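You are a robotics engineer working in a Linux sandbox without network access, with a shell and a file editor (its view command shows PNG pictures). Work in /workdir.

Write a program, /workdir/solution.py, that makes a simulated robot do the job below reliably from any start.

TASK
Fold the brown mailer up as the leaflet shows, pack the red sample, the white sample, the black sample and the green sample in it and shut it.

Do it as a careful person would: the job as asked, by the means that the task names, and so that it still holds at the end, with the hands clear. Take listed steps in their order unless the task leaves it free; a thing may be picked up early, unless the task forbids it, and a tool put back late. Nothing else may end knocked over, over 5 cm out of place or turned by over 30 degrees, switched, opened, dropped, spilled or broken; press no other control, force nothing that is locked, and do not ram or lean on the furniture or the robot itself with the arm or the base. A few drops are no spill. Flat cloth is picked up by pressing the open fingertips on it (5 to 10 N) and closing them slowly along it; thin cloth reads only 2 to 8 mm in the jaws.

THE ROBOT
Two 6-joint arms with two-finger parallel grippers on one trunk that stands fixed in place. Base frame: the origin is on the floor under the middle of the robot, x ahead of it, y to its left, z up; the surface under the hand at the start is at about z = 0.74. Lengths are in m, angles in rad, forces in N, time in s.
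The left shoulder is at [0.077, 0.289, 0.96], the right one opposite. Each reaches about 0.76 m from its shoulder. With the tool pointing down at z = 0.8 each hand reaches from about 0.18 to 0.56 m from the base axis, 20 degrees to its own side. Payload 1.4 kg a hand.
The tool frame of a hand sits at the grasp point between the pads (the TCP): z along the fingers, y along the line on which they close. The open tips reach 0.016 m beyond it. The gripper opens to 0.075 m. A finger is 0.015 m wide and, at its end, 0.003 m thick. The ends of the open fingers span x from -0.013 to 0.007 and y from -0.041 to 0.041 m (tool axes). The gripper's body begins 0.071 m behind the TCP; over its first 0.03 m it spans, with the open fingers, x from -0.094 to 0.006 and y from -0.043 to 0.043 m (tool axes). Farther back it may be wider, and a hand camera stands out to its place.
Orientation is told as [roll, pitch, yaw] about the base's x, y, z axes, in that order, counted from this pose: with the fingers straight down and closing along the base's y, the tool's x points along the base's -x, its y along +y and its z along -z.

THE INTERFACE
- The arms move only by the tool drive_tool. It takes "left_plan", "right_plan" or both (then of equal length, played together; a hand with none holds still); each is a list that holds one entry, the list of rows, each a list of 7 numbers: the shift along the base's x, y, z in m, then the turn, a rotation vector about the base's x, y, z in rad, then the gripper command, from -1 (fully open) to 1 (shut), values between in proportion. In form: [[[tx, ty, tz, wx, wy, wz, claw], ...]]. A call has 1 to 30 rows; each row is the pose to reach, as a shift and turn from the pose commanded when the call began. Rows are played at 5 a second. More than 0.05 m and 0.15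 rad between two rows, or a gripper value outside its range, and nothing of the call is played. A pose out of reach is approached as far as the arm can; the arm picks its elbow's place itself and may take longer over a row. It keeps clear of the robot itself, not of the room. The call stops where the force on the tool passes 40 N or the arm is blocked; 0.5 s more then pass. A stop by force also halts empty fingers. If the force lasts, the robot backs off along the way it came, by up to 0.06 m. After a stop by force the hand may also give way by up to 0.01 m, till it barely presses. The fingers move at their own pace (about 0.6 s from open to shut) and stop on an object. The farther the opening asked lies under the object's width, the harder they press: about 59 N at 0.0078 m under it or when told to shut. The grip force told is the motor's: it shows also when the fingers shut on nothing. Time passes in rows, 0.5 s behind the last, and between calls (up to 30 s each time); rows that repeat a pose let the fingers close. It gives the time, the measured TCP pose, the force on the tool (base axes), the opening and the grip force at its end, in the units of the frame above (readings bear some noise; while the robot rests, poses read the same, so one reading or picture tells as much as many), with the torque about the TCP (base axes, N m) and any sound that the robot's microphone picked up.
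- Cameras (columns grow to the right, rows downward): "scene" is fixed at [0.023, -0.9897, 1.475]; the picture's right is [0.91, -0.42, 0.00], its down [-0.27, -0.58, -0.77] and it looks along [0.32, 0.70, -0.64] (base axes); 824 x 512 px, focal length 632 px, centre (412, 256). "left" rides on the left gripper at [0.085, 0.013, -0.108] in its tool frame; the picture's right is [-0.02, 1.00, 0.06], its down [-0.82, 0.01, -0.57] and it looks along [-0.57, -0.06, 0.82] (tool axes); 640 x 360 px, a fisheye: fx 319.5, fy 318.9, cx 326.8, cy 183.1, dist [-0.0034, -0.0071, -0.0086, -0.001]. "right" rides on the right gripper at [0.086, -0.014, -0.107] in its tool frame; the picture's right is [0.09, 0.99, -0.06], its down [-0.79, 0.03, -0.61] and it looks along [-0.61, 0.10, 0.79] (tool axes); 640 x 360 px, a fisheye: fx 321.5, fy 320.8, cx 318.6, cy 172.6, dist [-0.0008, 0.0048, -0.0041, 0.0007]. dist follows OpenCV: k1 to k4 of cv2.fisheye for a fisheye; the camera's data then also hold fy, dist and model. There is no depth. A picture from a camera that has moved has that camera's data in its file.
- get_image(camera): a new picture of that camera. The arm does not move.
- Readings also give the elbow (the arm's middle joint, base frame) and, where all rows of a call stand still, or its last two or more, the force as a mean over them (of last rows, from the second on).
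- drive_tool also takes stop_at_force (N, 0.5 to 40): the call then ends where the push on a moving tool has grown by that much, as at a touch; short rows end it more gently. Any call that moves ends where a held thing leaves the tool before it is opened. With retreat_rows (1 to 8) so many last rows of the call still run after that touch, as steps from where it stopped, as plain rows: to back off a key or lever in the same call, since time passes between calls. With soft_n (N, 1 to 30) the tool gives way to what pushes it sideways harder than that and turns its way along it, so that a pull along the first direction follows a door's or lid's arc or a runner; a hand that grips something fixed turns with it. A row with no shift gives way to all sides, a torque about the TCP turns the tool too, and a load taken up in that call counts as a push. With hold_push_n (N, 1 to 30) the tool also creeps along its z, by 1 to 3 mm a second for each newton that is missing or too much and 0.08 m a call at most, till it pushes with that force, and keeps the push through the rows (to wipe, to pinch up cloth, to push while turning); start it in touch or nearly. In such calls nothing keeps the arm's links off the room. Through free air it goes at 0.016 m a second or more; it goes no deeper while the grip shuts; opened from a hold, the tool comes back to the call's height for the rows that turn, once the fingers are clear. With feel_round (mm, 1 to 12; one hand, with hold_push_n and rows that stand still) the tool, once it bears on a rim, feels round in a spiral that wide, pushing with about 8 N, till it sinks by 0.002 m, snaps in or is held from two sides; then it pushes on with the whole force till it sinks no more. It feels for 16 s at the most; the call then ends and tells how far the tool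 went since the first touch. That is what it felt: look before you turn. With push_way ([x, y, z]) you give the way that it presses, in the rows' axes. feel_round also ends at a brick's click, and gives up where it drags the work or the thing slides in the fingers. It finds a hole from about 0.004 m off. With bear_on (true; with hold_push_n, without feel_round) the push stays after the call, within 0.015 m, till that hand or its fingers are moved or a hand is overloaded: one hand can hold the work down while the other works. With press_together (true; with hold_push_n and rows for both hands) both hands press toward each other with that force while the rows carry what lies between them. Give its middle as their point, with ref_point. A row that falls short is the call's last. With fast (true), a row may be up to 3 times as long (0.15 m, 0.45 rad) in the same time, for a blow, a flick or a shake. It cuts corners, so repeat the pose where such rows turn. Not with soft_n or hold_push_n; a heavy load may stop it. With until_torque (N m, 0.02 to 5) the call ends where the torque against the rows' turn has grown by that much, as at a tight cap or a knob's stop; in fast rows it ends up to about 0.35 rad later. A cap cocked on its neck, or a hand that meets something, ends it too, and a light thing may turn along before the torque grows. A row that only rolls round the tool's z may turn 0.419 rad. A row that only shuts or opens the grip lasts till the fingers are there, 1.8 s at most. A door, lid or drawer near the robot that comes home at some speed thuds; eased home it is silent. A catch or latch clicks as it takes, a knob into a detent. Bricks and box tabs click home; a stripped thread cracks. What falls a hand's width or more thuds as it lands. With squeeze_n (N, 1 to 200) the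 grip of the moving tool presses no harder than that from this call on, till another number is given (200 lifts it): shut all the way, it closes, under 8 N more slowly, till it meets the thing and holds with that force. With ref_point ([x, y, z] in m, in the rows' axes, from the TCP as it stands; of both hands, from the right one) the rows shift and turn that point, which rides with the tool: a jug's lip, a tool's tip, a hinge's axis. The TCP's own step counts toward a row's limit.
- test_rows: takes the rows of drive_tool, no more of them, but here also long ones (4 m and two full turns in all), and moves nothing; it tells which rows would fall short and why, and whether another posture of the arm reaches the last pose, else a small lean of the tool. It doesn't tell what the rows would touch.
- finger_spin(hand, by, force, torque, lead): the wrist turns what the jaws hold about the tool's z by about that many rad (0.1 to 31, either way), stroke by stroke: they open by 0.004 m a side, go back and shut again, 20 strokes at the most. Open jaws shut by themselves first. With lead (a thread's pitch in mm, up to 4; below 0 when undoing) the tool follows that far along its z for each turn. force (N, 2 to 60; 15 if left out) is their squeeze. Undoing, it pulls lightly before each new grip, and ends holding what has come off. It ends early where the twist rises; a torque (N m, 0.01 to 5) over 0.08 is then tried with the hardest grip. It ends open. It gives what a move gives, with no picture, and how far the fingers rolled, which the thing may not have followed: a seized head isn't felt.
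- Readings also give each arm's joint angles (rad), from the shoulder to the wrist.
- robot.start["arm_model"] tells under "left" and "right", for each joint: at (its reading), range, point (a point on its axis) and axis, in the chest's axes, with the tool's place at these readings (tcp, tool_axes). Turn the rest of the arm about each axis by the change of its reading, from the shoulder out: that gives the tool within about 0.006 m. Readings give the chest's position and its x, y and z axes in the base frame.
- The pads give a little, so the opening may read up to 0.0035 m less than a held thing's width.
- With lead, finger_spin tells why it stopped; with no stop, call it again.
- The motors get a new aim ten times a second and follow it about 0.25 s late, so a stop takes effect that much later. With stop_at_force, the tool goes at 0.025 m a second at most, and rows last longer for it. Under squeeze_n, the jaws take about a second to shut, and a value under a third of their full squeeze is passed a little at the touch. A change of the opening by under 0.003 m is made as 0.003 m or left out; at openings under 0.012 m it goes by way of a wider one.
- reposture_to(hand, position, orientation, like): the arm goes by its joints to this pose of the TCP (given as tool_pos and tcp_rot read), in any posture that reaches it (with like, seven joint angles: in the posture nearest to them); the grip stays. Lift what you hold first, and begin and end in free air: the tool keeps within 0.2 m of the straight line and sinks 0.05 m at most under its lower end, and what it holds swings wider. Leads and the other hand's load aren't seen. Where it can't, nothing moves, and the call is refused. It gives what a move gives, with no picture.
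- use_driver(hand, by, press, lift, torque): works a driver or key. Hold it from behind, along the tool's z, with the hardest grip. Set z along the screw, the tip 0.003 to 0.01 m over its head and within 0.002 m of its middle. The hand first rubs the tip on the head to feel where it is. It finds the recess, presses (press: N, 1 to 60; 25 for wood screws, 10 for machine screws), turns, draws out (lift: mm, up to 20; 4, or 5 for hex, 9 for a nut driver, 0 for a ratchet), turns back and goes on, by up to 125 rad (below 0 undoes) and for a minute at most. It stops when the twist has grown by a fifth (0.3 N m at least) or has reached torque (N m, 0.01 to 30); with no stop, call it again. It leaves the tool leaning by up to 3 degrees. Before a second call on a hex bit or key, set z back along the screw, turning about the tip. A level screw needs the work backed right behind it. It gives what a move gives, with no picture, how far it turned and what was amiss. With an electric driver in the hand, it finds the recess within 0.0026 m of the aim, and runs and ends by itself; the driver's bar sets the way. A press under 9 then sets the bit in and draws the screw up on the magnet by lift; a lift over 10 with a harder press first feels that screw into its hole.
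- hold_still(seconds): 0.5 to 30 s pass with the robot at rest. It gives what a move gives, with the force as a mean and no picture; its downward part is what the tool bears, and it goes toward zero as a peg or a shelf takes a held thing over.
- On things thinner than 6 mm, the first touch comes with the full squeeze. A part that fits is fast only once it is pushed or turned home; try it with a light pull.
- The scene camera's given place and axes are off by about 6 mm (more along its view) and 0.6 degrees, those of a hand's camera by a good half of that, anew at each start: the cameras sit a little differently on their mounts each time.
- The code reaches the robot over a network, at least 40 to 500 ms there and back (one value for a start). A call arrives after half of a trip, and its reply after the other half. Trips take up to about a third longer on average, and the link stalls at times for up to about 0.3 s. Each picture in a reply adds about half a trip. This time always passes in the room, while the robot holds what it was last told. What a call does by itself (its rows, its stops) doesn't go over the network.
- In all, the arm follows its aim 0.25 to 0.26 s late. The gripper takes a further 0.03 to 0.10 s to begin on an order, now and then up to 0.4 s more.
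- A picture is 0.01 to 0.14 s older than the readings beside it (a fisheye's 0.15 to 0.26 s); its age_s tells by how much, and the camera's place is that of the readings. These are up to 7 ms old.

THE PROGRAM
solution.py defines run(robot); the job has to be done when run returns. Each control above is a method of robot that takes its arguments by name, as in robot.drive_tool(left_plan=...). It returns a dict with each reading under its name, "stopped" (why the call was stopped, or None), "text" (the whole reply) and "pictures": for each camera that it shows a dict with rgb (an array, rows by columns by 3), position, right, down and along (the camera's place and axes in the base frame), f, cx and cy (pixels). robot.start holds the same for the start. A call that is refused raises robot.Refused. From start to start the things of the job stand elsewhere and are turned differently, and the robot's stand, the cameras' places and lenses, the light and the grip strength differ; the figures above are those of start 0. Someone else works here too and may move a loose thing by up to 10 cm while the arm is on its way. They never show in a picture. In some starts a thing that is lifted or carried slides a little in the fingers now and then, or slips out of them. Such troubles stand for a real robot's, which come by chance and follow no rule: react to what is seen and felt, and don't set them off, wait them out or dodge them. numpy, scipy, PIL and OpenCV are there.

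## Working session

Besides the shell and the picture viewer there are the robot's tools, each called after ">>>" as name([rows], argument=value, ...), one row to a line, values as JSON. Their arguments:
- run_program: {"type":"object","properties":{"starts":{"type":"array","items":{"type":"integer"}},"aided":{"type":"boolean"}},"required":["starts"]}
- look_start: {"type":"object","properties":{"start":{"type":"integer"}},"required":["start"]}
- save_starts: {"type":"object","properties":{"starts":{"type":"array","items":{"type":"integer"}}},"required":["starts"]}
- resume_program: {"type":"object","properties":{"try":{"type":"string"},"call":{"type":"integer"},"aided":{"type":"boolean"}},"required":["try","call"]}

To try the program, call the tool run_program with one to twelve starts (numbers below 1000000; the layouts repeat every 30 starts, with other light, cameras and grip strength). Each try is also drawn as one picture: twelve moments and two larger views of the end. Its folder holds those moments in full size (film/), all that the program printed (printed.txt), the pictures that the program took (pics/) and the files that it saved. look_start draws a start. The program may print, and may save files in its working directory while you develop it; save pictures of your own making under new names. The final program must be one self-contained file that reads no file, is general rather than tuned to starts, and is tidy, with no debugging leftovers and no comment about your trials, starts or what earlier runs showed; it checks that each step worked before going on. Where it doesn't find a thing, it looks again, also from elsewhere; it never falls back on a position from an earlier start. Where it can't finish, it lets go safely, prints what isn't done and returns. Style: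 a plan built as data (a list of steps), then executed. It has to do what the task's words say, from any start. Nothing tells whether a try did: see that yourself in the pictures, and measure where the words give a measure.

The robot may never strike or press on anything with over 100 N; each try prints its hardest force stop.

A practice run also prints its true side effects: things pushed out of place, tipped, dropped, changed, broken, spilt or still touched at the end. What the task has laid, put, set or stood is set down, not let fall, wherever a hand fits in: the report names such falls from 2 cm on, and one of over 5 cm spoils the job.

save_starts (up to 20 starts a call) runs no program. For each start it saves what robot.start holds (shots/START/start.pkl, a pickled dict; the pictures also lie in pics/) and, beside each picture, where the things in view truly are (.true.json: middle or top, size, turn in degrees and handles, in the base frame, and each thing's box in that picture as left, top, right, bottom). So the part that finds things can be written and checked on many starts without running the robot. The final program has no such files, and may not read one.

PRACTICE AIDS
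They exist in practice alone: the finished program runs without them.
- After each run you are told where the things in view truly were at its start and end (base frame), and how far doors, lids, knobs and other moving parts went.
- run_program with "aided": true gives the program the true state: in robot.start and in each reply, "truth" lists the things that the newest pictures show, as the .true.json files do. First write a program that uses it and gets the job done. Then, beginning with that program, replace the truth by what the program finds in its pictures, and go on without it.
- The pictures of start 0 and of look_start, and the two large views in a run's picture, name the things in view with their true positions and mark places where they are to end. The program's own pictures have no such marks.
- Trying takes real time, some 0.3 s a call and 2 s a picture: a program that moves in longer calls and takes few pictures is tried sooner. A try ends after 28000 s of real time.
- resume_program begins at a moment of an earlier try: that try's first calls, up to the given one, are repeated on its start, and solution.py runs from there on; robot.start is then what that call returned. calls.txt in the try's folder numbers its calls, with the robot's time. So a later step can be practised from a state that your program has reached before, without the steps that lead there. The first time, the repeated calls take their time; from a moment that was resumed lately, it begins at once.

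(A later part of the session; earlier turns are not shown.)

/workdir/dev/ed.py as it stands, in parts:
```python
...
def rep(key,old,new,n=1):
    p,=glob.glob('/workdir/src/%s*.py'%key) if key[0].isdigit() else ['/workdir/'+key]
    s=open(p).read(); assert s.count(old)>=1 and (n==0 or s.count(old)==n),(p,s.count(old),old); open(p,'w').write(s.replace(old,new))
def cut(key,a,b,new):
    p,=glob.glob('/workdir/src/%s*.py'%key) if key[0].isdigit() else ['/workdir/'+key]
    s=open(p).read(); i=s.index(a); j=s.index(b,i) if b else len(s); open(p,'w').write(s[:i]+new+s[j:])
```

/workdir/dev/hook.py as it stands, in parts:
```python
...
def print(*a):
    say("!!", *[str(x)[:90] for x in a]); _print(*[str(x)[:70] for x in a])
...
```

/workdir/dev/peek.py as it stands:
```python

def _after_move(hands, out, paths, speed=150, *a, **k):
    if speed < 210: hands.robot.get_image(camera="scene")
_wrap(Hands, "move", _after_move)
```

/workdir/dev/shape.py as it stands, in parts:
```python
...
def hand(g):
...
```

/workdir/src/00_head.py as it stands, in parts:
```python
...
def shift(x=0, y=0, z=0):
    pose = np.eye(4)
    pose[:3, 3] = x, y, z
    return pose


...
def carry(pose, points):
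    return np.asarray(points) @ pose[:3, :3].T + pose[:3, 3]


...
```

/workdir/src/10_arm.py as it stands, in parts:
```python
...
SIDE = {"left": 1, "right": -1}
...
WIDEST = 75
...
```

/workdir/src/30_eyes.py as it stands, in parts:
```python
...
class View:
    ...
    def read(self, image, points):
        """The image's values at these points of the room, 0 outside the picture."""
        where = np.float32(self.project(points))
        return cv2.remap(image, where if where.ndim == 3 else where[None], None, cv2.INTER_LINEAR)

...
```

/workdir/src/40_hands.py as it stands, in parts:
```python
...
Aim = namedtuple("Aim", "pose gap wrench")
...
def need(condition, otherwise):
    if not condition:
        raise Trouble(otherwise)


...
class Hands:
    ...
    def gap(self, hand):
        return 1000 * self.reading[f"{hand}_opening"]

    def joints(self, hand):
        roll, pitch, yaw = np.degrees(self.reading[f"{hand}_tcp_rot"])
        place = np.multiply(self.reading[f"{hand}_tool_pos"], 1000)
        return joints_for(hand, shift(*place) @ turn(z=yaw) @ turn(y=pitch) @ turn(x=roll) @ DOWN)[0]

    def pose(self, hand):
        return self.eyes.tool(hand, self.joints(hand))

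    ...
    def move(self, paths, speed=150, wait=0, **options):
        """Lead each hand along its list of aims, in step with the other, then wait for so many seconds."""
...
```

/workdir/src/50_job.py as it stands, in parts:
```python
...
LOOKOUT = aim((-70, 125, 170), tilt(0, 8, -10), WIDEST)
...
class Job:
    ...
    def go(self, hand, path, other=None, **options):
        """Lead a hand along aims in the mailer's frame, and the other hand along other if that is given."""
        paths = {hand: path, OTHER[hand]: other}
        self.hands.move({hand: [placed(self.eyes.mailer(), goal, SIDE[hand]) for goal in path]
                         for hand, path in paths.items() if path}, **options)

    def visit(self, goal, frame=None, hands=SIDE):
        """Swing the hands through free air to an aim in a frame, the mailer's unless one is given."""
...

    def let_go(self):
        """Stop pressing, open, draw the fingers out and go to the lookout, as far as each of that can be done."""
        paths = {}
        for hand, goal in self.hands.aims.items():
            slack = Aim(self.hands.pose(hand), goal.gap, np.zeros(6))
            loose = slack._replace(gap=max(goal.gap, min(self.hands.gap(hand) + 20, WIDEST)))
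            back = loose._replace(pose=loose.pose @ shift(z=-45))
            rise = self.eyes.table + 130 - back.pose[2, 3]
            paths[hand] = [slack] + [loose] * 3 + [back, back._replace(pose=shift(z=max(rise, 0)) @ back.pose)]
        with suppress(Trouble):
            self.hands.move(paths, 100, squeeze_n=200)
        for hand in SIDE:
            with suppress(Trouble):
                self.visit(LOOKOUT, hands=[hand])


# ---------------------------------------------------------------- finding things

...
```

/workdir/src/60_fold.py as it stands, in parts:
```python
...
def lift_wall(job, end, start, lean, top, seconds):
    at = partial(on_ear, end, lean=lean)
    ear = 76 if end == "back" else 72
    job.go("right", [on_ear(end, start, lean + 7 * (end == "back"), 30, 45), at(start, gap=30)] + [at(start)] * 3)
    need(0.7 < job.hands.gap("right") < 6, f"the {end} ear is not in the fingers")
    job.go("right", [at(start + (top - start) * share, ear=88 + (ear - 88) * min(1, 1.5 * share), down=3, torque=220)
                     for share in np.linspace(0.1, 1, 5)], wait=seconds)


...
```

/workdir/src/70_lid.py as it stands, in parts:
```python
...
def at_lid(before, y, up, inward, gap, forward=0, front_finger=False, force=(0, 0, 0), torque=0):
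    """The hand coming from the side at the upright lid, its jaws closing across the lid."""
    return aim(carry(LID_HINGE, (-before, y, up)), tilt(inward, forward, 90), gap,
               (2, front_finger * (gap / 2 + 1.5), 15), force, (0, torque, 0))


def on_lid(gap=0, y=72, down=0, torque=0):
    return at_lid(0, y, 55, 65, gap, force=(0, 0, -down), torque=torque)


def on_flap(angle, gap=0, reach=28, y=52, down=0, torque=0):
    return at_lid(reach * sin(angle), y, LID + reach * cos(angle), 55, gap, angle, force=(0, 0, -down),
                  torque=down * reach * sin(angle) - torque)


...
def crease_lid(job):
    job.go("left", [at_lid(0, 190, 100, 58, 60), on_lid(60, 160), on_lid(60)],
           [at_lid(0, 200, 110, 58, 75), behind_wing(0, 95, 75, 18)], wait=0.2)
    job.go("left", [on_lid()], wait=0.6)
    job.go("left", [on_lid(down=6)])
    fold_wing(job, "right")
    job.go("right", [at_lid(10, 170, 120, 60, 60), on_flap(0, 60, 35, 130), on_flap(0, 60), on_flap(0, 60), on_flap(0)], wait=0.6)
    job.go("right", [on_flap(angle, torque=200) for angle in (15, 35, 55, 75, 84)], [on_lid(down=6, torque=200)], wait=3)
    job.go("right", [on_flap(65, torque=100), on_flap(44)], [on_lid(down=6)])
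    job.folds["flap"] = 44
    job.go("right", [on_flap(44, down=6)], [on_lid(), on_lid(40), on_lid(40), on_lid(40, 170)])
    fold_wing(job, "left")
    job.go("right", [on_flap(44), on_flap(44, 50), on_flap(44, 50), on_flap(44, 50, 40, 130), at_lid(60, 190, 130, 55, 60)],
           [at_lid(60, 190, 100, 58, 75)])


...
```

View /workdir/tmp/a.png

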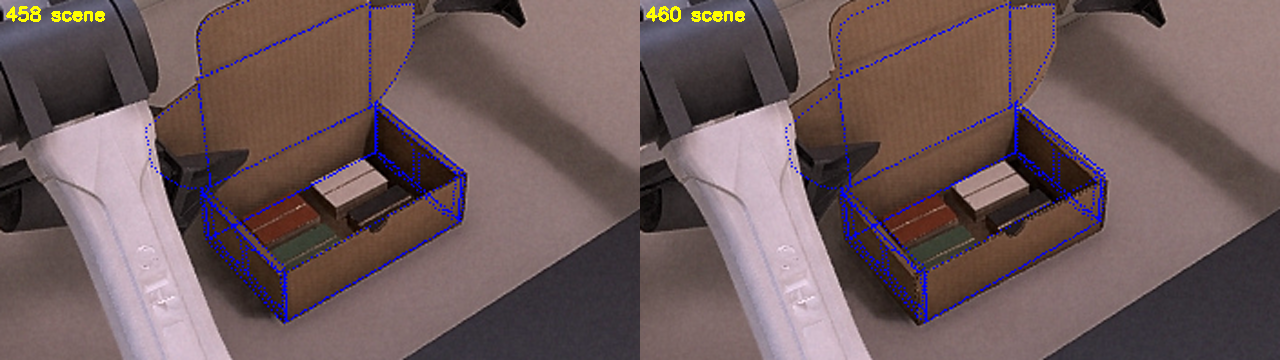

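```bash
cd /workdir && cat dev/lid.py; cat dev/dry2.py
```

```text
def LW(n,y,u,t,g,a=0,front=0,F=(0,0,0),fwd=0,T=(0,0,0)):
    "pose in the lid's frame: n in front of it, u along it; lid at a"
    Q=Ry(-rad(a)); p=np.array([64,0,63.2])+Q@[-n,y,u]
    return W(*p,R=Q@Ry(-rad(fwd))@Rx(-rad(t))@Rz(rad(90))@R0,g=g,pt=(2,front*(g/2+1.5),15),F=F,T=T)
def hold(g=0,Fz=0,y=72,T=0,a=0): return LW(0,y,55,65,g,a,F=(0,0,Fz),T=(0,T,0))
def wing(w,r,o,g,f=0): return LW(r*sn(w)-o*cs(w),92+r*cs(w)+o*sn(w),68,65,g,0,1,(-f*cs(w),-f*sn(w),0))
def flap(w,r,o,g,f=0): return LW(r*sn(w)-o*cs(w),50,124.3+r*cs(w)+o*sn(w),28,g,0,1,(-f*cs(w),0,-f*sn(w)))
def flapgrip(w,g=0,e=28,y=52,T=0,a=0): return LW(e*sn(w),y,124.3+e*cs(w),55,g,a,fwd=w,T=(0,-T,0))
def close(P,f): return [P(70,44,3,70,f),P(90,44,3,60,f),P(105,42,3,50,f),P(120,42,3,40,f/2),P(135,42,3,33),P(150,40,3,23)]
def leave(P): return [P(150,40,3,26),P(120,42,3,46),P(95,42,3,60),P(60,60,3,75)]
def dowing(b,h):
    b.go(**{h:[wing(0,85,18,75),wing(0,44,18,75)]}); b.go(**{h:[wing(0,44,3,75),wing(10,44,3,75,2.5),wing(30,44,3,75,2.5),wing(50,44,3,75,2.5)]},tag='50',v=.06)
    b.go(**{h:close(wing,3)},tag='150',v=.06); b.go(**{h:wing(180,35,1.5,0)},hold=3,tag="pinch")
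def rim(up,Fz=0,out=0): return W(-28,101+out,64.5+up,55,spin=90,g=50,pt=(-2,0,16),F=(0,0,Fz))
def fork(a,u,g,lean,n=-2,f=2.2,y=0):
    Q=Ry(-rad(a)); p=np.array([64,0,63.2])+Q@[-n,y,u]
    return W(*p,R=Ry(-rad(lean))@Rx(-rad(26))@Rz(rad(-90))@R0,g=g,pt=(2,g/2+.5,15.5),F=Q@[-f,0,0])
def tuck(a,w,g,lean,o=2,r=36,MT=0,ML=0):
    "front fingertip on the flap"
    Q=Ry(-rad(a)); Z=Ry(-rad(a+w)); p=np.array([64,0,63.2])+Q@[0,0,124.3]+Z@[o,0,r]
    fn=MT*1000/r; ft=(ML*1000-fn*(r+124.3*cs(w)))/(124.3*sn(w))
    return W(*p,R=Ry(-rad(lean))@Rx(-rad(26))@Rz(rad(-90))@R0,g=g,pt=(4,-g/2-1,16),F=Z@[-fn,0,ft])
"dry run of the skills on an ideal robot: dry2.py x,y,yaw ... [steps=a-b]"
exec(open('/workdir/dev/load.py').read())
sys.path.insert(0,'/workdir/dev'); import shape,inspect
@lru_cache(None)
def hc(g):
    A=shape.hand(g); X=[shape.cloud(V/1000,.008)*1000 for V in A.values()]; return np.vstack(X),sum([[k]*len(x) for k,x in zip(A,X)],[])
def pts(h,pose,g):
    X,n=hc(round(float(g)/5)*5); X=[carry(pose,X)]; n=list(n); P=links(h,joints_for(h,pose)[0]); o=[p[:3,3]/1000 for p in P]; a4=P[4][:3,0]; a3=P[3][:3,1]
    for k,a,b,r in (('j5',o[4]-a4*.03,o[4]-a4*.092,.031),('j4',o[3]-a3*.035,o[3]+a3*.035,.031),('fore',o[2],o[3],.035)):
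        Y=np.vstack([shape.cyl(a,a+(b-a)*t,r,10) for t in np.linspace(.1,1,6)])*1000; X.append(Y); n+=[k]*len(Y)
    return np.vstack(X),n
W={}
def note(kind,v,info):
    f=[x for x in inspect.stack(0) if '/src/' in x.filename and x.filename.split('/')[-1][:2] not in('40','50')]; k=(kind,'%s:%d'%(f[0].function,f[0].lineno) if f else '')
    if k not in W or v<W[k][0]: W[k]=(round(v),info)
class Fake:
    Refused=ZeroDivisionError
    def __init__(s): s.s={h:[placed(np.eye(4),HOME,SIDE[h]).pose,75] for h in SIDE}; s.t=0; s.n=0; s.start=s.out()
    def out(s):
        from scipy.spatial.transform import Rotation as Rot
        o=dict(text='',stopped=None,time_s=s.t)
        for h,(P,g) in s.s.items(): o.update({h+'_tool_pos':P[:3,3]/1000,h+'_tcp_rot':Rot.from_matrix((P@DOWN)[:3,:3]).as_euler('xyz'),h+'_opening':g/1000,h+'_ft_force':[0,0,0],h+'_joint angles':[]})
        return o
    def reposture_to(s,**k): pass
    def drive_tool(s,**k):
        s0=dict(s.s); P={h:k[h+'_plan'][0] for h in s.s if h+'_plan' in k}; s.n+=1; near=(999,)
        for i in range(len(list(P.values())[0])):
            for h in P:
                r=np.array(P[h][i]); Q=turn(*np.degrees(r[3:6]))@s0[h][0]; Q[:3,3]=s0[h][0][:3,3]+1000*r[:3]; assert strides(s.s[h][0],Q,50,8.59)<=1; s.s[h]=[Q,(1-r[6])*37.5]
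                X,n=hc(round(float(s.s[h][1])/5)*5); X=carry(Q,X); x=np.maximum(X[:,0]-175,X[:,2]-850); near=min(near,(x.min(),h,n[x.argmin()]))
            s.t+=.2
        if near[0]<6: note('BODY',near[0],near[1:])
        s.t+=.8; return s.out()
play0=Hands.play
def play(self,rows,options):
    worst=(99,);low=(99,);lim=(99,)
    for i,row in list(enumerate(rows))[::-2]:
        A={**self.aims,**row}; C={h:pts(h,a.pose,a.gap) for h,a in A.items()}; (X,na),(Y,nb)=C.values(); d,j=cKDTree(Y).query(X,distance_upper_bound=30); a=d.argmin()
        if d[a]<worst[0]: worst=(d[a],i,na[a],nb[j[a]])
        for h in row:
            X,n=C[h]; z=np.where([x[:2] in('f0','f1','f2') for x in n],9999,X[:,2]); a=z.argmin(); low=min(low,(z[a]-self.eyes.table,i,h,n[a]))
            q,sp=joints_for(h,row[h].pose); q2=q+joint_torques(h,q,row[h].wrench)/JOINT_STIFFNESS; lim=min(lim,(min(sp,*(q2-JOINT_RANGE[0]),*(JOINT_RANGE[1]-q2)),i,h,str(np.int32(q2))))
    if worst[0]<22: note('ARMS',worst[0],worst[1:])
    if low[0]<10: note('TABLE',low[0],low[1:])
    if lim[0]<3: note('LIMIT',lim[0],lim[1:])
    return play0(self,rows,options)
Hands.play=play; Hands.shortfall=lambda *a:np.zeros(3); Job.look=lambda *a,**k:[]; Job.locate=lambda *a,**k:None; Job.spy=lambda s,v,c,spots:s.samples.__setitem__(c,spots.mean(0)) or True; Job.gauge=lambda s,v,name,*a,**k:s.folds[name]; need=lambda *a:None; peek=lambda *a:None; mark=lambda *a:None
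class Free:
    room=lambda s,p:np.full(p.shape[:-1],300.); inset=room
A=dict(a.split('=') for a in sys.argv[1:] if '=' in a); a,b=map(int,A.get('steps','3-99').split('-'))
for spot in [x for x in sys.argv[1:] if ',' in x]:
    W.clear(); f=Fake(); j=Job(f); j.eyes.state[-4:]=*map(float,spot.split(',')),742; j.eyes.fit=lambda *a,**k:1; j.table=Free(); j.route=[j.eyes.spot]; j.berth=j.eyes.spot
    j.samples={c:np.array(s,float) for c,s in zip(COLOURS,((300,400,0),(410,-377,-148),(270,-330,177),(507,345,-67)))}
    if a>3: j.visit(LOOKOUT)
    for st in make_plan()[a:b+1]:
        st.act(j,*st.arguments)
        if st.act is pack: k=len(j.packed); j.packed[st.arguments[0]]=in_room(j.eyes.spot,*SLOTS[[0,1,3,2][k]][:2],90); j.samples.pop(st.arguments[0],0); j.visit(LOOKOUT)
        elif st.check: st.check(j,*st.arguments)
    print('==',spot,'%.0fs %d calls'%(f.t,f.n))
    for k,v in W.items(): print(' ',*k,v[0],*v[1])
```

```bash
cd /workdir && cat dev/shape.py | head -50; cat > tmp/c1.py <<'E'
exec(open('/workdir/dev/load.py').read())
sys.path.insert(0,'/workdir/dev'); import shape
A=shape.hand(33)
P=on_lid(33).pose
for k,V in A.items():
    X=carry(P,V); print(k, X.min(0), X.max(0), 'lowest', X[X[:,2].argmin()])
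E
python tmp/c1.py
```

```text
import numpy as np
from scipy.spatial import ConvexHull
from kin import *
def box(lo,hi): return np.array([[x,y,z] for x in (lo[0],hi[0]) for y in (lo[1],hi[1]) for z in (lo[2],hi[2])],float)
def cyl(a,b,r,n=10):
    a,b=np.array(a,float),np.array(b,float); d=(b-a)/np.linalg.norm(b-a); u=np.cross(d,[.3,.5,.81]); u/=np.linalg.norm(u); v=np.cross(d,u)
    ring=np.array([r*(np.cos(t)*u+np.sin(t)*v) for t in np.arange(n)*2*np.pi/n]); return np.r_[a+ring,b+ring]
PROF=[(7,16),(-2,16),(-13,0),(-33,-22),(-55,-39),(-75,-47),(-93,-50),(-94,-72)]
def hand(g):
    parts={}
    for s in (1,-1):
        for i in range(len(PROF)-2):
            V=[]
            for x,z in PROF[i+1:i+3]:
                t=3+(16-z)*0.2
                V+=[[xx,s*(g/2+tt),z] for xx in (x,7) for tt in (0,t)]
            parts['f%d%+d'%(i,s)]=np.array(V,float)
    parts['rail']=box((-94,-48,-85),(6,48,-71)); parts['cyl']=cyl((-44,0,-85),(-44,0,-196),29)
    parts['stalk']=box((-20,-10,-130),(80,10,-116)); parts['cam']=box((73,-26,-135),(100,26,-100))
    return parts
def arm(h,p,R,g):
    q,m=ik(h,p,R); _,_,P,Ax=fk(h,q,True); parts={k:p+V/1000@R.T for k,V in hand(g*1000).items()}
    parts['j5']=cyl(P[4]-Ax[4]*.03,P[4]-Ax[4]*.092,.031)
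    parts['j4']=cyl(P[3]-Ax[3]*.035,P[3]+Ax[3]*.035,.031)
    parts['fore']=cyl(P[2],P[3],.035); parts['upper']=cyl(P[1],P[2],.035)
    return parts
def cloud(V,step=.006):
    H=ConvexHull(V); out=[]
    for s in H.simplices:
        a,b,c=V[s]; n=int(max(np.linalg.norm(b-a),np.linalg.norm(c-a),np.linalg.norm(c-b))/step)+1
        i,j=np.meshgrid(np.arange(n+1),np.arange(n+1)); k=i+j<=n
        out.append(a+np.outer(i[k]/n,b-a)+np.outer(j[k]/n,c-a))
    X=np.vstack(out); _,k=np.unique(np.round(X/step*1.5).astype(int),axis=0,return_index=True); return X[k]
f0+1 [ 41.3  69.  110.9] [ 47.5  91.9 129.1] lowest [ 47.5  91.9 110.9]
f1+1 [ 36.9  83.5 102.1] [ 47.5 120.3 138.4] lowest [ 47.5 120.3 102.1]
f2+1 [ 33.5 103.4  89.4] [ 47.5 145.  145.6] lowest [ 47.5 145.   89.4]
f3+1 [ 31.9 118.8  74.6] [ 47.5 160.7 148.9] lowest [ 47.5 160.7  74.6]
f4+1 [ 31.3 126.1  59.6] [ 47.5 171.1 150.2] lowest [ 47.5 171.1  59.6]
f5+1 [ 26.9 128.8  59.6] [ 47.5 191.4 159.5] lowest [ 47.5 171.1  59.6]
f0-1 [ 80.5  69.  110.9] [ 86.7  91.9 129.1] lowest [ 80.5  91.9 110.9]
f1-1 [ 80.5  83.5 102.1] [ 91.1 120.3 138.4] lowest [ 80.5 120.3 102.1]
f2-1 [ 80.5 103.4  89.4] [ 94.5 145.  145.6] lowest [ 80.5 145.   89.4]
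f3-1 [ 80.5 118.8  74.6] [ 96.1 160.7 148.9] lowest [ 80.5 160.7  74.6]
f4-1 [ 80.5 126.1  59.6] [ 96.7 171.1 150.2] lowest [ 80.5 171.1  59.6]
f5-1 [ 80.5 128.8  59.6] [101.1 191.4 159.5] lowest [ 80.5 171.1  59.6]
rail [ 16.  148.3  67.5] [112.  203.2 164.1] lowest [112.  190.5  67.5]
cyl [ 35.7 169.9  92.6] [ 92.3 294.9 191.9] lowest [ 66.5 194.3  92.6]
stalk [ 54.  157.8 153.6] [ 74.  212.7 250.2] lowest [ 74.  200.  153.6]
cam [ 38.  134.8 231.1] [ 90.  177.9 270.4] lowest [ 90.  146.2 231.1]
```

```bash
cd /workdir && cat dev/ed.py && cat > tmp/p.py <<'E'
exec(open('dev/ed.py').read())
rep('70','''def on_lid(gap=0, y=72, down=0, torque=0):
    return at_lid(0, y, 55, 65, gap''','''def on_lid(gap=0, y=77, down=0, torque=0):
    return at_lid(0, y, 70, 65, gap''')
rep('70','''    job.go("left", [on_lid()], wait=0.6)
''','''    job.go("left", [on_lid()], wait=0.6)
    job.holds_card("left", "lid")
''')
rep('70','''on_flap(0, 60), on_flap(0, 60), on_flap(0)], wait=0.6)
''','''on_flap(0, 60), on_flap(0, 60), on_flap(0)], wait=0.6)
    job.holds_card("right", "flap")
''')
rep('60','''    need(0.7 < job.hands.gap("right") < 6, f"the {end} ear is not in the fingers")
''','''    job.holds_card("right", f"{end} ear")
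''')
cut('50','    def let_go(self):','# ---------------------------------------------------------------- finding things','''    def holds_card(self, hand, name):
        need(0.7 < self.hands.gap(hand) < 6, f"the {name} is not in the fingers")

    def let_go(self):
        """Stop pressing, open, draw the fingers out and go to the lookout, as far as each of that can be done."""
        slack = {hand: Aim(self.hands.pose(hand), goal.gap, np.zeros(6)) for hand, goal in self.hands.aims.items()}
        loose = {hand: goal._replace(gap=max(goal.gap, min(self.hands.gap(hand) + 30, WIDEST)))
                 for hand, goal in slack.items()}
        with suppress(Trouble):
            self.hands.move({hand: [slack[hand]] + [loose[hand]] * 3 for hand in SIDE}, squeeze_n=200)
        for hand, goal in loose.items():
            poses = [goal.pose @ shift(z=-back) for back in (0, 20, 50, 80, 110)]
            poses = [goal.pose] + [pose for pose in poses if self.eyes.joints(hand, pose)[1] > 1]
            poses.append(shift(z=max(self.eyes.table + 130 - poses[-1][2, 3], 0)) @ poses[-1])
            with suppress(Trouble):
                self.hands.move({hand: [goal._replace(pose=pose) for pose in poses]}, 100)
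        for hand in SIDE:
            with suppress(Trouble):
                self.visit(LOOKOUT, hands=[hand])


''')
E
python tmp/p.py && grep -n "finding things" src/50_job.py && dev/build from=057_start7:456 dev/peek.py
```

```text
"helper: rep(file, old, new)"
import glob
def rep(key,old,new,n=1):
    p,=glob.glob('/workdir/src/%s*.py'%key) if key[0].isdigit() else ['/workdir/'+key]
    s=open(p).read(); assert s.count(old)>=1 and (n==0 or s.count(old)==n),(p,s.count(old),old); open(p,'w').write(s.replace(old,new))
def cut(key,a,b,new):
    p,=glob.glob('/workdir/src/%s*.py'%key) if key[0].isdigit() else ['/workdir/'+key]
    s=open(p).read(); i=s.index(a); j=s.index(b,i) if b else len(s); open(p,'w').write(s[:i]+new+s[j:])
93:# ---------------------------------------------------------------- finding things
resume runs/057_start7 456 step 16
```

>>> resume_program(try="057_start7", call=456, aided=true)

```text
start 7: the program ran to its end; ended at 770 s after 66 calls; force stops 0; side effects: none; picture: runs/058_start7/film.png
truly, at the start (base frame, m): brown mailer middle [0.419, -0.027, 0.746], turned 30.0 degrees; red sample middle [0.522, 0.307, 0.754], turned 15.0 degrees; brown mailer inside top [0.417, -0.024, 0.748], turned 30.0 degrees; white sample middle [0.377, -0.329, 0.754], turned -123.0 degrees; black sample middle [0.479, -0.343, 0.754], turned 32.0 degrees; green sample middle [0.321, 0.362, 0.754], turned 27.0 degrees; brown mailer lid middle [0.325, 0.137, 0.746], turned to -0.0 degrees (shut 90.0, open 0.0); brown mailer back wall middle [0.371, 0.056, 0.746], turned to -0.0 degrees (shut 90.0, open 0.0); brown mailer left lid wing middle [0.224, 0.081, 0.746], turned to 0.0 degrees (shut 90.0, open 0.0); brown mailer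 tuck flap middle [0.28, 0.216, 0.746], turned to -0.0 degrees (shut 90.0, open 0.0); brown mailer left back ear middle [0.261, -0.009, 0.746], turned to 0.0 degrees (shut 90.0, open 0.0); brown mailer right lid wing middle [0.424, 0.196, 0.746], turned to 0.0 degrees (shut 90.0, open 0.0); brown mailer right back ear middle [0.484, 0.119, 0.746], turned to 0.0 degrees (shut 90.0, open 0.0); brown mailer left outer wall middle [0.302, -0.094, 0.746], turned to 0.0 degrees (shut 90.0, open 0.0); brown mailer left wall top middle [0.272, -0.112, 0.746], turned to 0.0 degrees (shut 90.0, open 0.0); brown mailer right outer wall middle [0.536, 0.04, 0.746], turned to 0.0 degrees (shut 90.0, open 0.0)
truly, at the end (base frame, m): brown mailer left wall top middle [0.385, 0.097, 0.809], turned to 93.1 degrees (shut 90.0, open 0.0); brown mailer right wall top middle [0.384, -0.103, 0.809], turned to 93.1 degrees (shut 90.0, open 0.0); brown mailer left lid wing middle [0.384, 0.088, 0.783], turned to 92.8 degrees (shut 90.0, open 0.0); brown mailer right lid wing middle [0.384, -0.094, 0.783], turned to 92.3 degrees (shut 90.0, open 0.0); brown mailer left outer wall middle [0.385, 0.1, 0.778], turned to 89.6 degrees (shut 90.0, open 0.0); brown mailer left inner wall middle [0.385, 0.093, 0.778], turned to 86.2 degrees (shut 90.0, open 0.0); brown mailer right outer wall middle [0.384, -0.107, 0.778], turned to 89.6 degrees (shut 90.0, open 0.0); brown mailer right inner wall middle [0.384, -0.1, 0.778], turned to 86.2 degrees (shut 90.0, open 0.0); brown mailer lid middle [0.385, -0.003, 0.807], turned to 91.0 degrees (shut 90.0, open 0.0); brown mailer front wall middle [0.32, -0.003, 0.778], turned to 89.2 degrees (shut 90.0, open 0.0); brown mailer tuck flap middle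 [0.323, -0.003, 0.777], turned to 88.6 degrees (shut 90.0, open 0.0); brown mailer back wall middle [0.448, -0.003, 0.778], turned to 91.1 degrees (shut 90.0, open 0.0)
truly, parts that move: brown mailer lid turns from 90 (shut) to 0 (open) degrees: -0 at the start, -1.3 to 91 on the way, 91 at the end; brown mailer back wall turns from 90 (shut) to 0 (open) degrees: -0 at the start, -0 to 91.1 on the way, 91.1 at the end; brown mailer left lid wing turns from 90 (shut) to 0 (open) degrees: 0 at the start, -1.4 to 172 on the way, 92.8 at the end; brown mailer tuck flap turns from 90 (shut) to 0 (open) degrees: -0 at the start, -0 to 101.3 on the way, 88.6 at the end; brown mailer left back ear turns from 90 (shut) to 0 (open) degrees: 0 at the start, 0 to 0 on the way, 0 at the end; brown mailer right lid wing turns from 90 (shut) to 0 (open) degrees: 0 at the start, -1.4 to 172 on the way, 92.3 at the end; brown mailer right back ear turns from 90 (shut) to 0 (open) degrees: 0 at the start, 0 to 0 on the way, 0 at the end; brown mailer left outer wall turns from 90 (shut) to 0 (open) degrees: 0 at the start, 0 to 89.8 on the way, 89.6 at the end
The mailer is folded, packed and shut.
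```

```bash
cd /workdir && dev/o; dev/tr 058 456 560
```

```text
11:10
== runs/058_start7
#500 728s 16 fold the wings and the f | [382  -5  -1 747] err[-1.5 -1.9 -0.6  0.7] TK44 lW93 lO90 lT93 lI86 rW92 rfe90 rO90 rT93 rI86
#522 769s 17 shut the lid | [383  -5   0 747] err[-1.  -1.9 -0.4  0.7] F89 B91 LID91 TK89
!! The mailer is folded, packed and shut.
real 215s cpu 3s
 M(387,-2,746,0,0) red(419,39,757,89,0) whi(417,-42,757,89,0) bla(365,-46,757,90,0) gre(366,42,757,89,0) rT93 lT93 rfe90 rO90 rI86 lO90 lI86
459 _thaw L -71,121,170 g75 R -66,-129,170 g75  |
461 crease_li L 62,75,132 g61 R 121,-186,133 g75  | B90 F90
463 crease_li L 62,75,132 g2  | M(385,-2,746,0,0) red(417,39,757,90,0) whi(415,-42,757,89,0) bla(363,-46,757,90,0) gre(364,42,757,90,0)
465 crease_li L 63,77,129 g2  |
467 fold_wing L 63,76,129 g2 F2,-1,5 R 120,-133,130 g75  |
469 fold_wing R 70,-122,129 g75  | M(382,0,746,-2,0) red(415,40,757,88,0) whi(411,-41,757,88,0) bla(359,-44,757,89,0) gre(363,44,757,88,0) rW42
471 fold_wing R 53,-60,130 g24 F-4,-2,2  | M(384,-1,746,-1,0) whi(414,-41,757,89,0) bla(361,-45,757,90,0) rW151
473 fold_wing L 63,76,129 g2 F2,1,6 R 59,-58,130 g6 F-5,-3,1  | rW172
475 fold_wing R 52,-123,131 g75  | red(417,40,757,90,0) bla(363,-44,757,90,0) rW92
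477 crease_li L 62,76,129 g2 F-1,0,5 R 63,-50,213 g2  |
479 crease_li R 37,-50,190 g2  | TK83
481 crease_li R 46,-51,206 g2  | TK44
483 crease_li L 64,170,134 g40 R 47,-53,204 g2 F-1,-1,4  |
485 fold_wing L 120,133,129 g75 F4,3,-2 R 47,-53,204 g2 F1,2,5  |
487 fold_wing L 70,121,129 g75 F5,3,-1 R 44,-52,204 g2 F-1,-1,5  | M(382,-1,746,1,0) red(414,40,757,91,0) bla(361,-45,757,91,0) gre(361,42,757,90,0) lW46
489 fold_wing L 53,59,129 g23  | lW155
491 fold_wing L 59,57,129 g7  | M(383,-3,746,0,0) red(416,38,757,90,0) whi(414,-43,757,89,0) bla(362,-47,757,90,0) gre(364,40,757,89,0) lW172
493 fold_wing L 53,125,131 g75  | lW93
495 crease_li L 4,189,161 g75 R 4,-189,192 g60  |
497 visit L -71,125,170 g75 R -70,-124,170 g75  |
501 shut_lid L -31,100,64 g50 F1,0,19 R -66,-122,170 g75  |
503 visit R -20,-111,264 g69  |
504 shut_lid R 78,3,225 g69 F6,4,3  |
506 shut_lid R 51,2,183 g69 F-1,-1,9  | TK98 LID12
508 shut_lid R -24,1,84 g69 F-4,2,2  | TK101 LID80
510 shut_lid R -23,0,71 g69 F-6,-2,2  | TK96
512 shut_lid R -29,-4,68 g75  | LID87 TK93
514 shut_lid L -28,128,90 g50 R -28,-6,64 g75 F0,0,14  | LID91 TK89
515 shut_lid  |
517 shut_lid L -29,159,128 g50 R -22,-112,190 g75  |
519 visit L -70,124,169 g73 R -72,-124,169 g75  |
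```

```bash
cd /workdir && ls runs/058_start7 runs/058_start7/film | head -40; dev/pics 058 504-522
```

```text
runs/058_start7:
calls.txt
film
film.png
log.pkl
out.txt
pics
printed.txt
solution.py
states.pkl

runs/058_start7/film:
00_446s.png
01_523s.png
02_650s.png
03_678s.png
04_685s.png
05_691s.png
06_708s.png
07_714s.png
08_728s.png
09_743s.png
10_761s.png
11_770s.png
```

View /workdir/tmp/a.png

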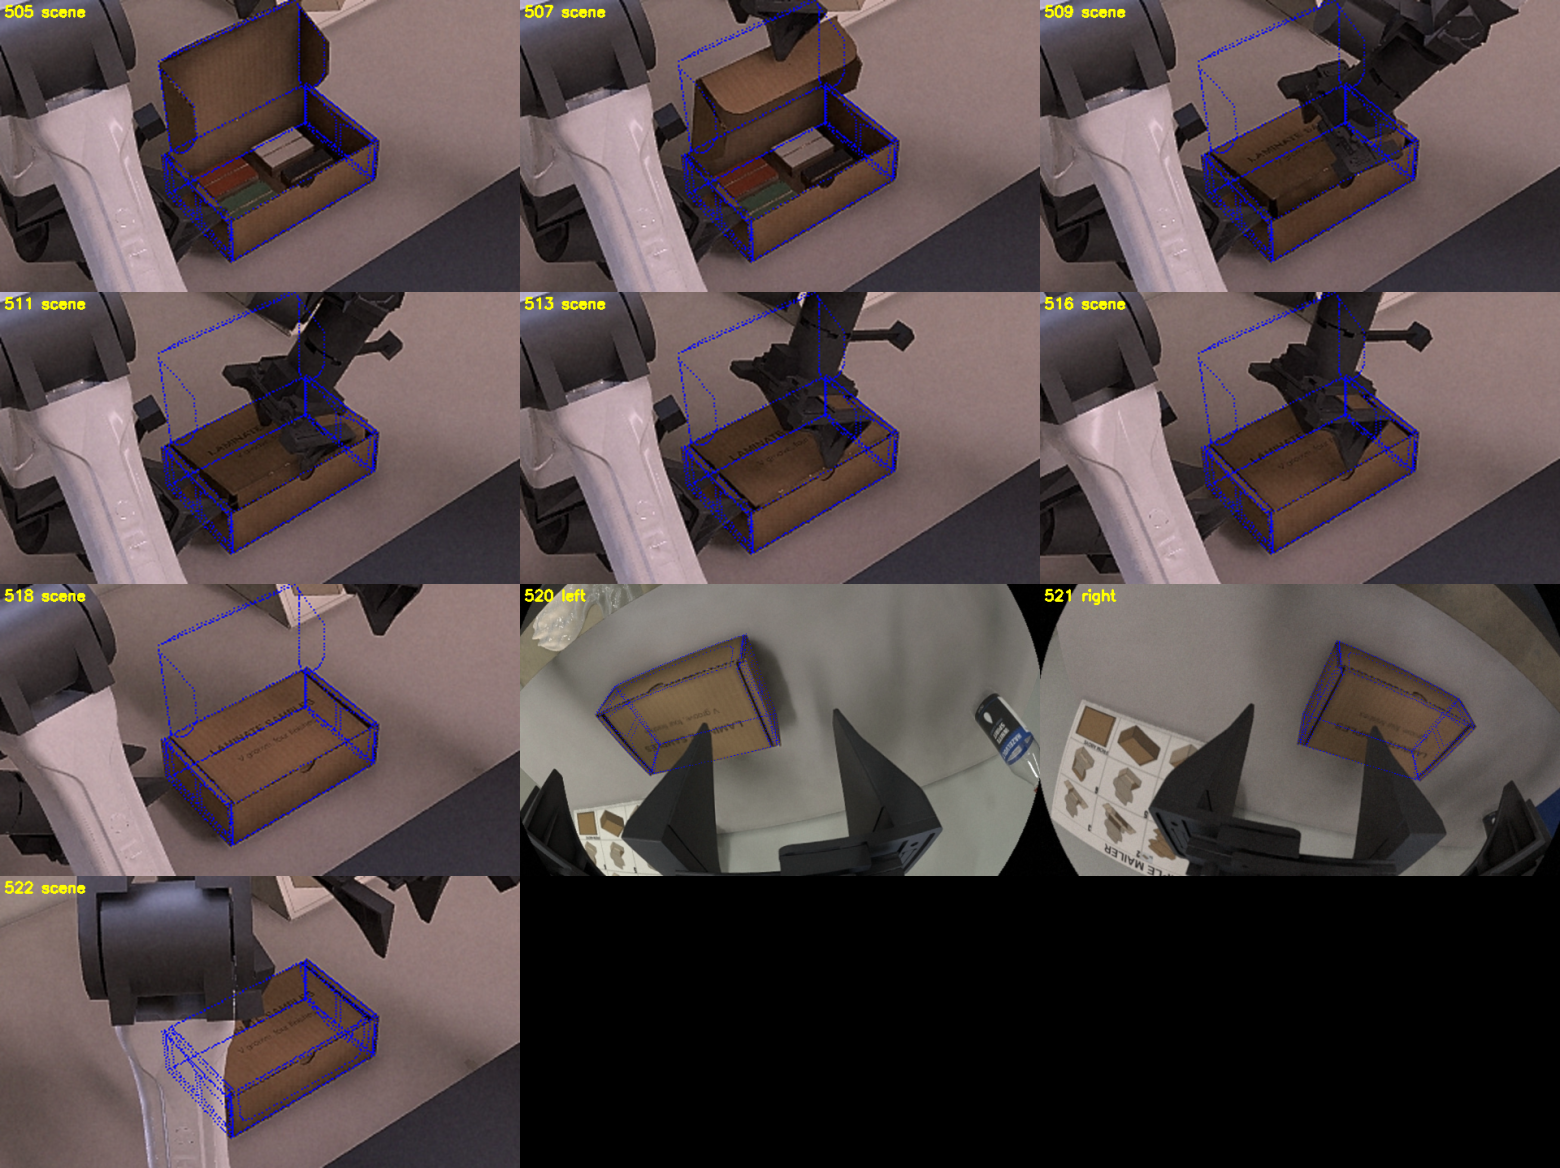

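```bash
cd /workdir && cat dev/o dev/peek.py; dev/build dev/peek.py
```

```text
#!/bin/bash
# print out.txt of the latest run (all its starts)
cd /workdir; r=${1:-$(ls -d runs/*/ | sort | tail -1 | sed 's,runs/,,; s,_.*,,')}; date +%H:%M; for d in runs/${r}_*; do echo "== $d"; cat $d/out.txt; done

def _after_move(hands, out, paths, speed=150, *a, **k):
    if speed < 210: hands.robot.get_image(camera="scene")
_wrap(Hands, "move", _after_move)
```

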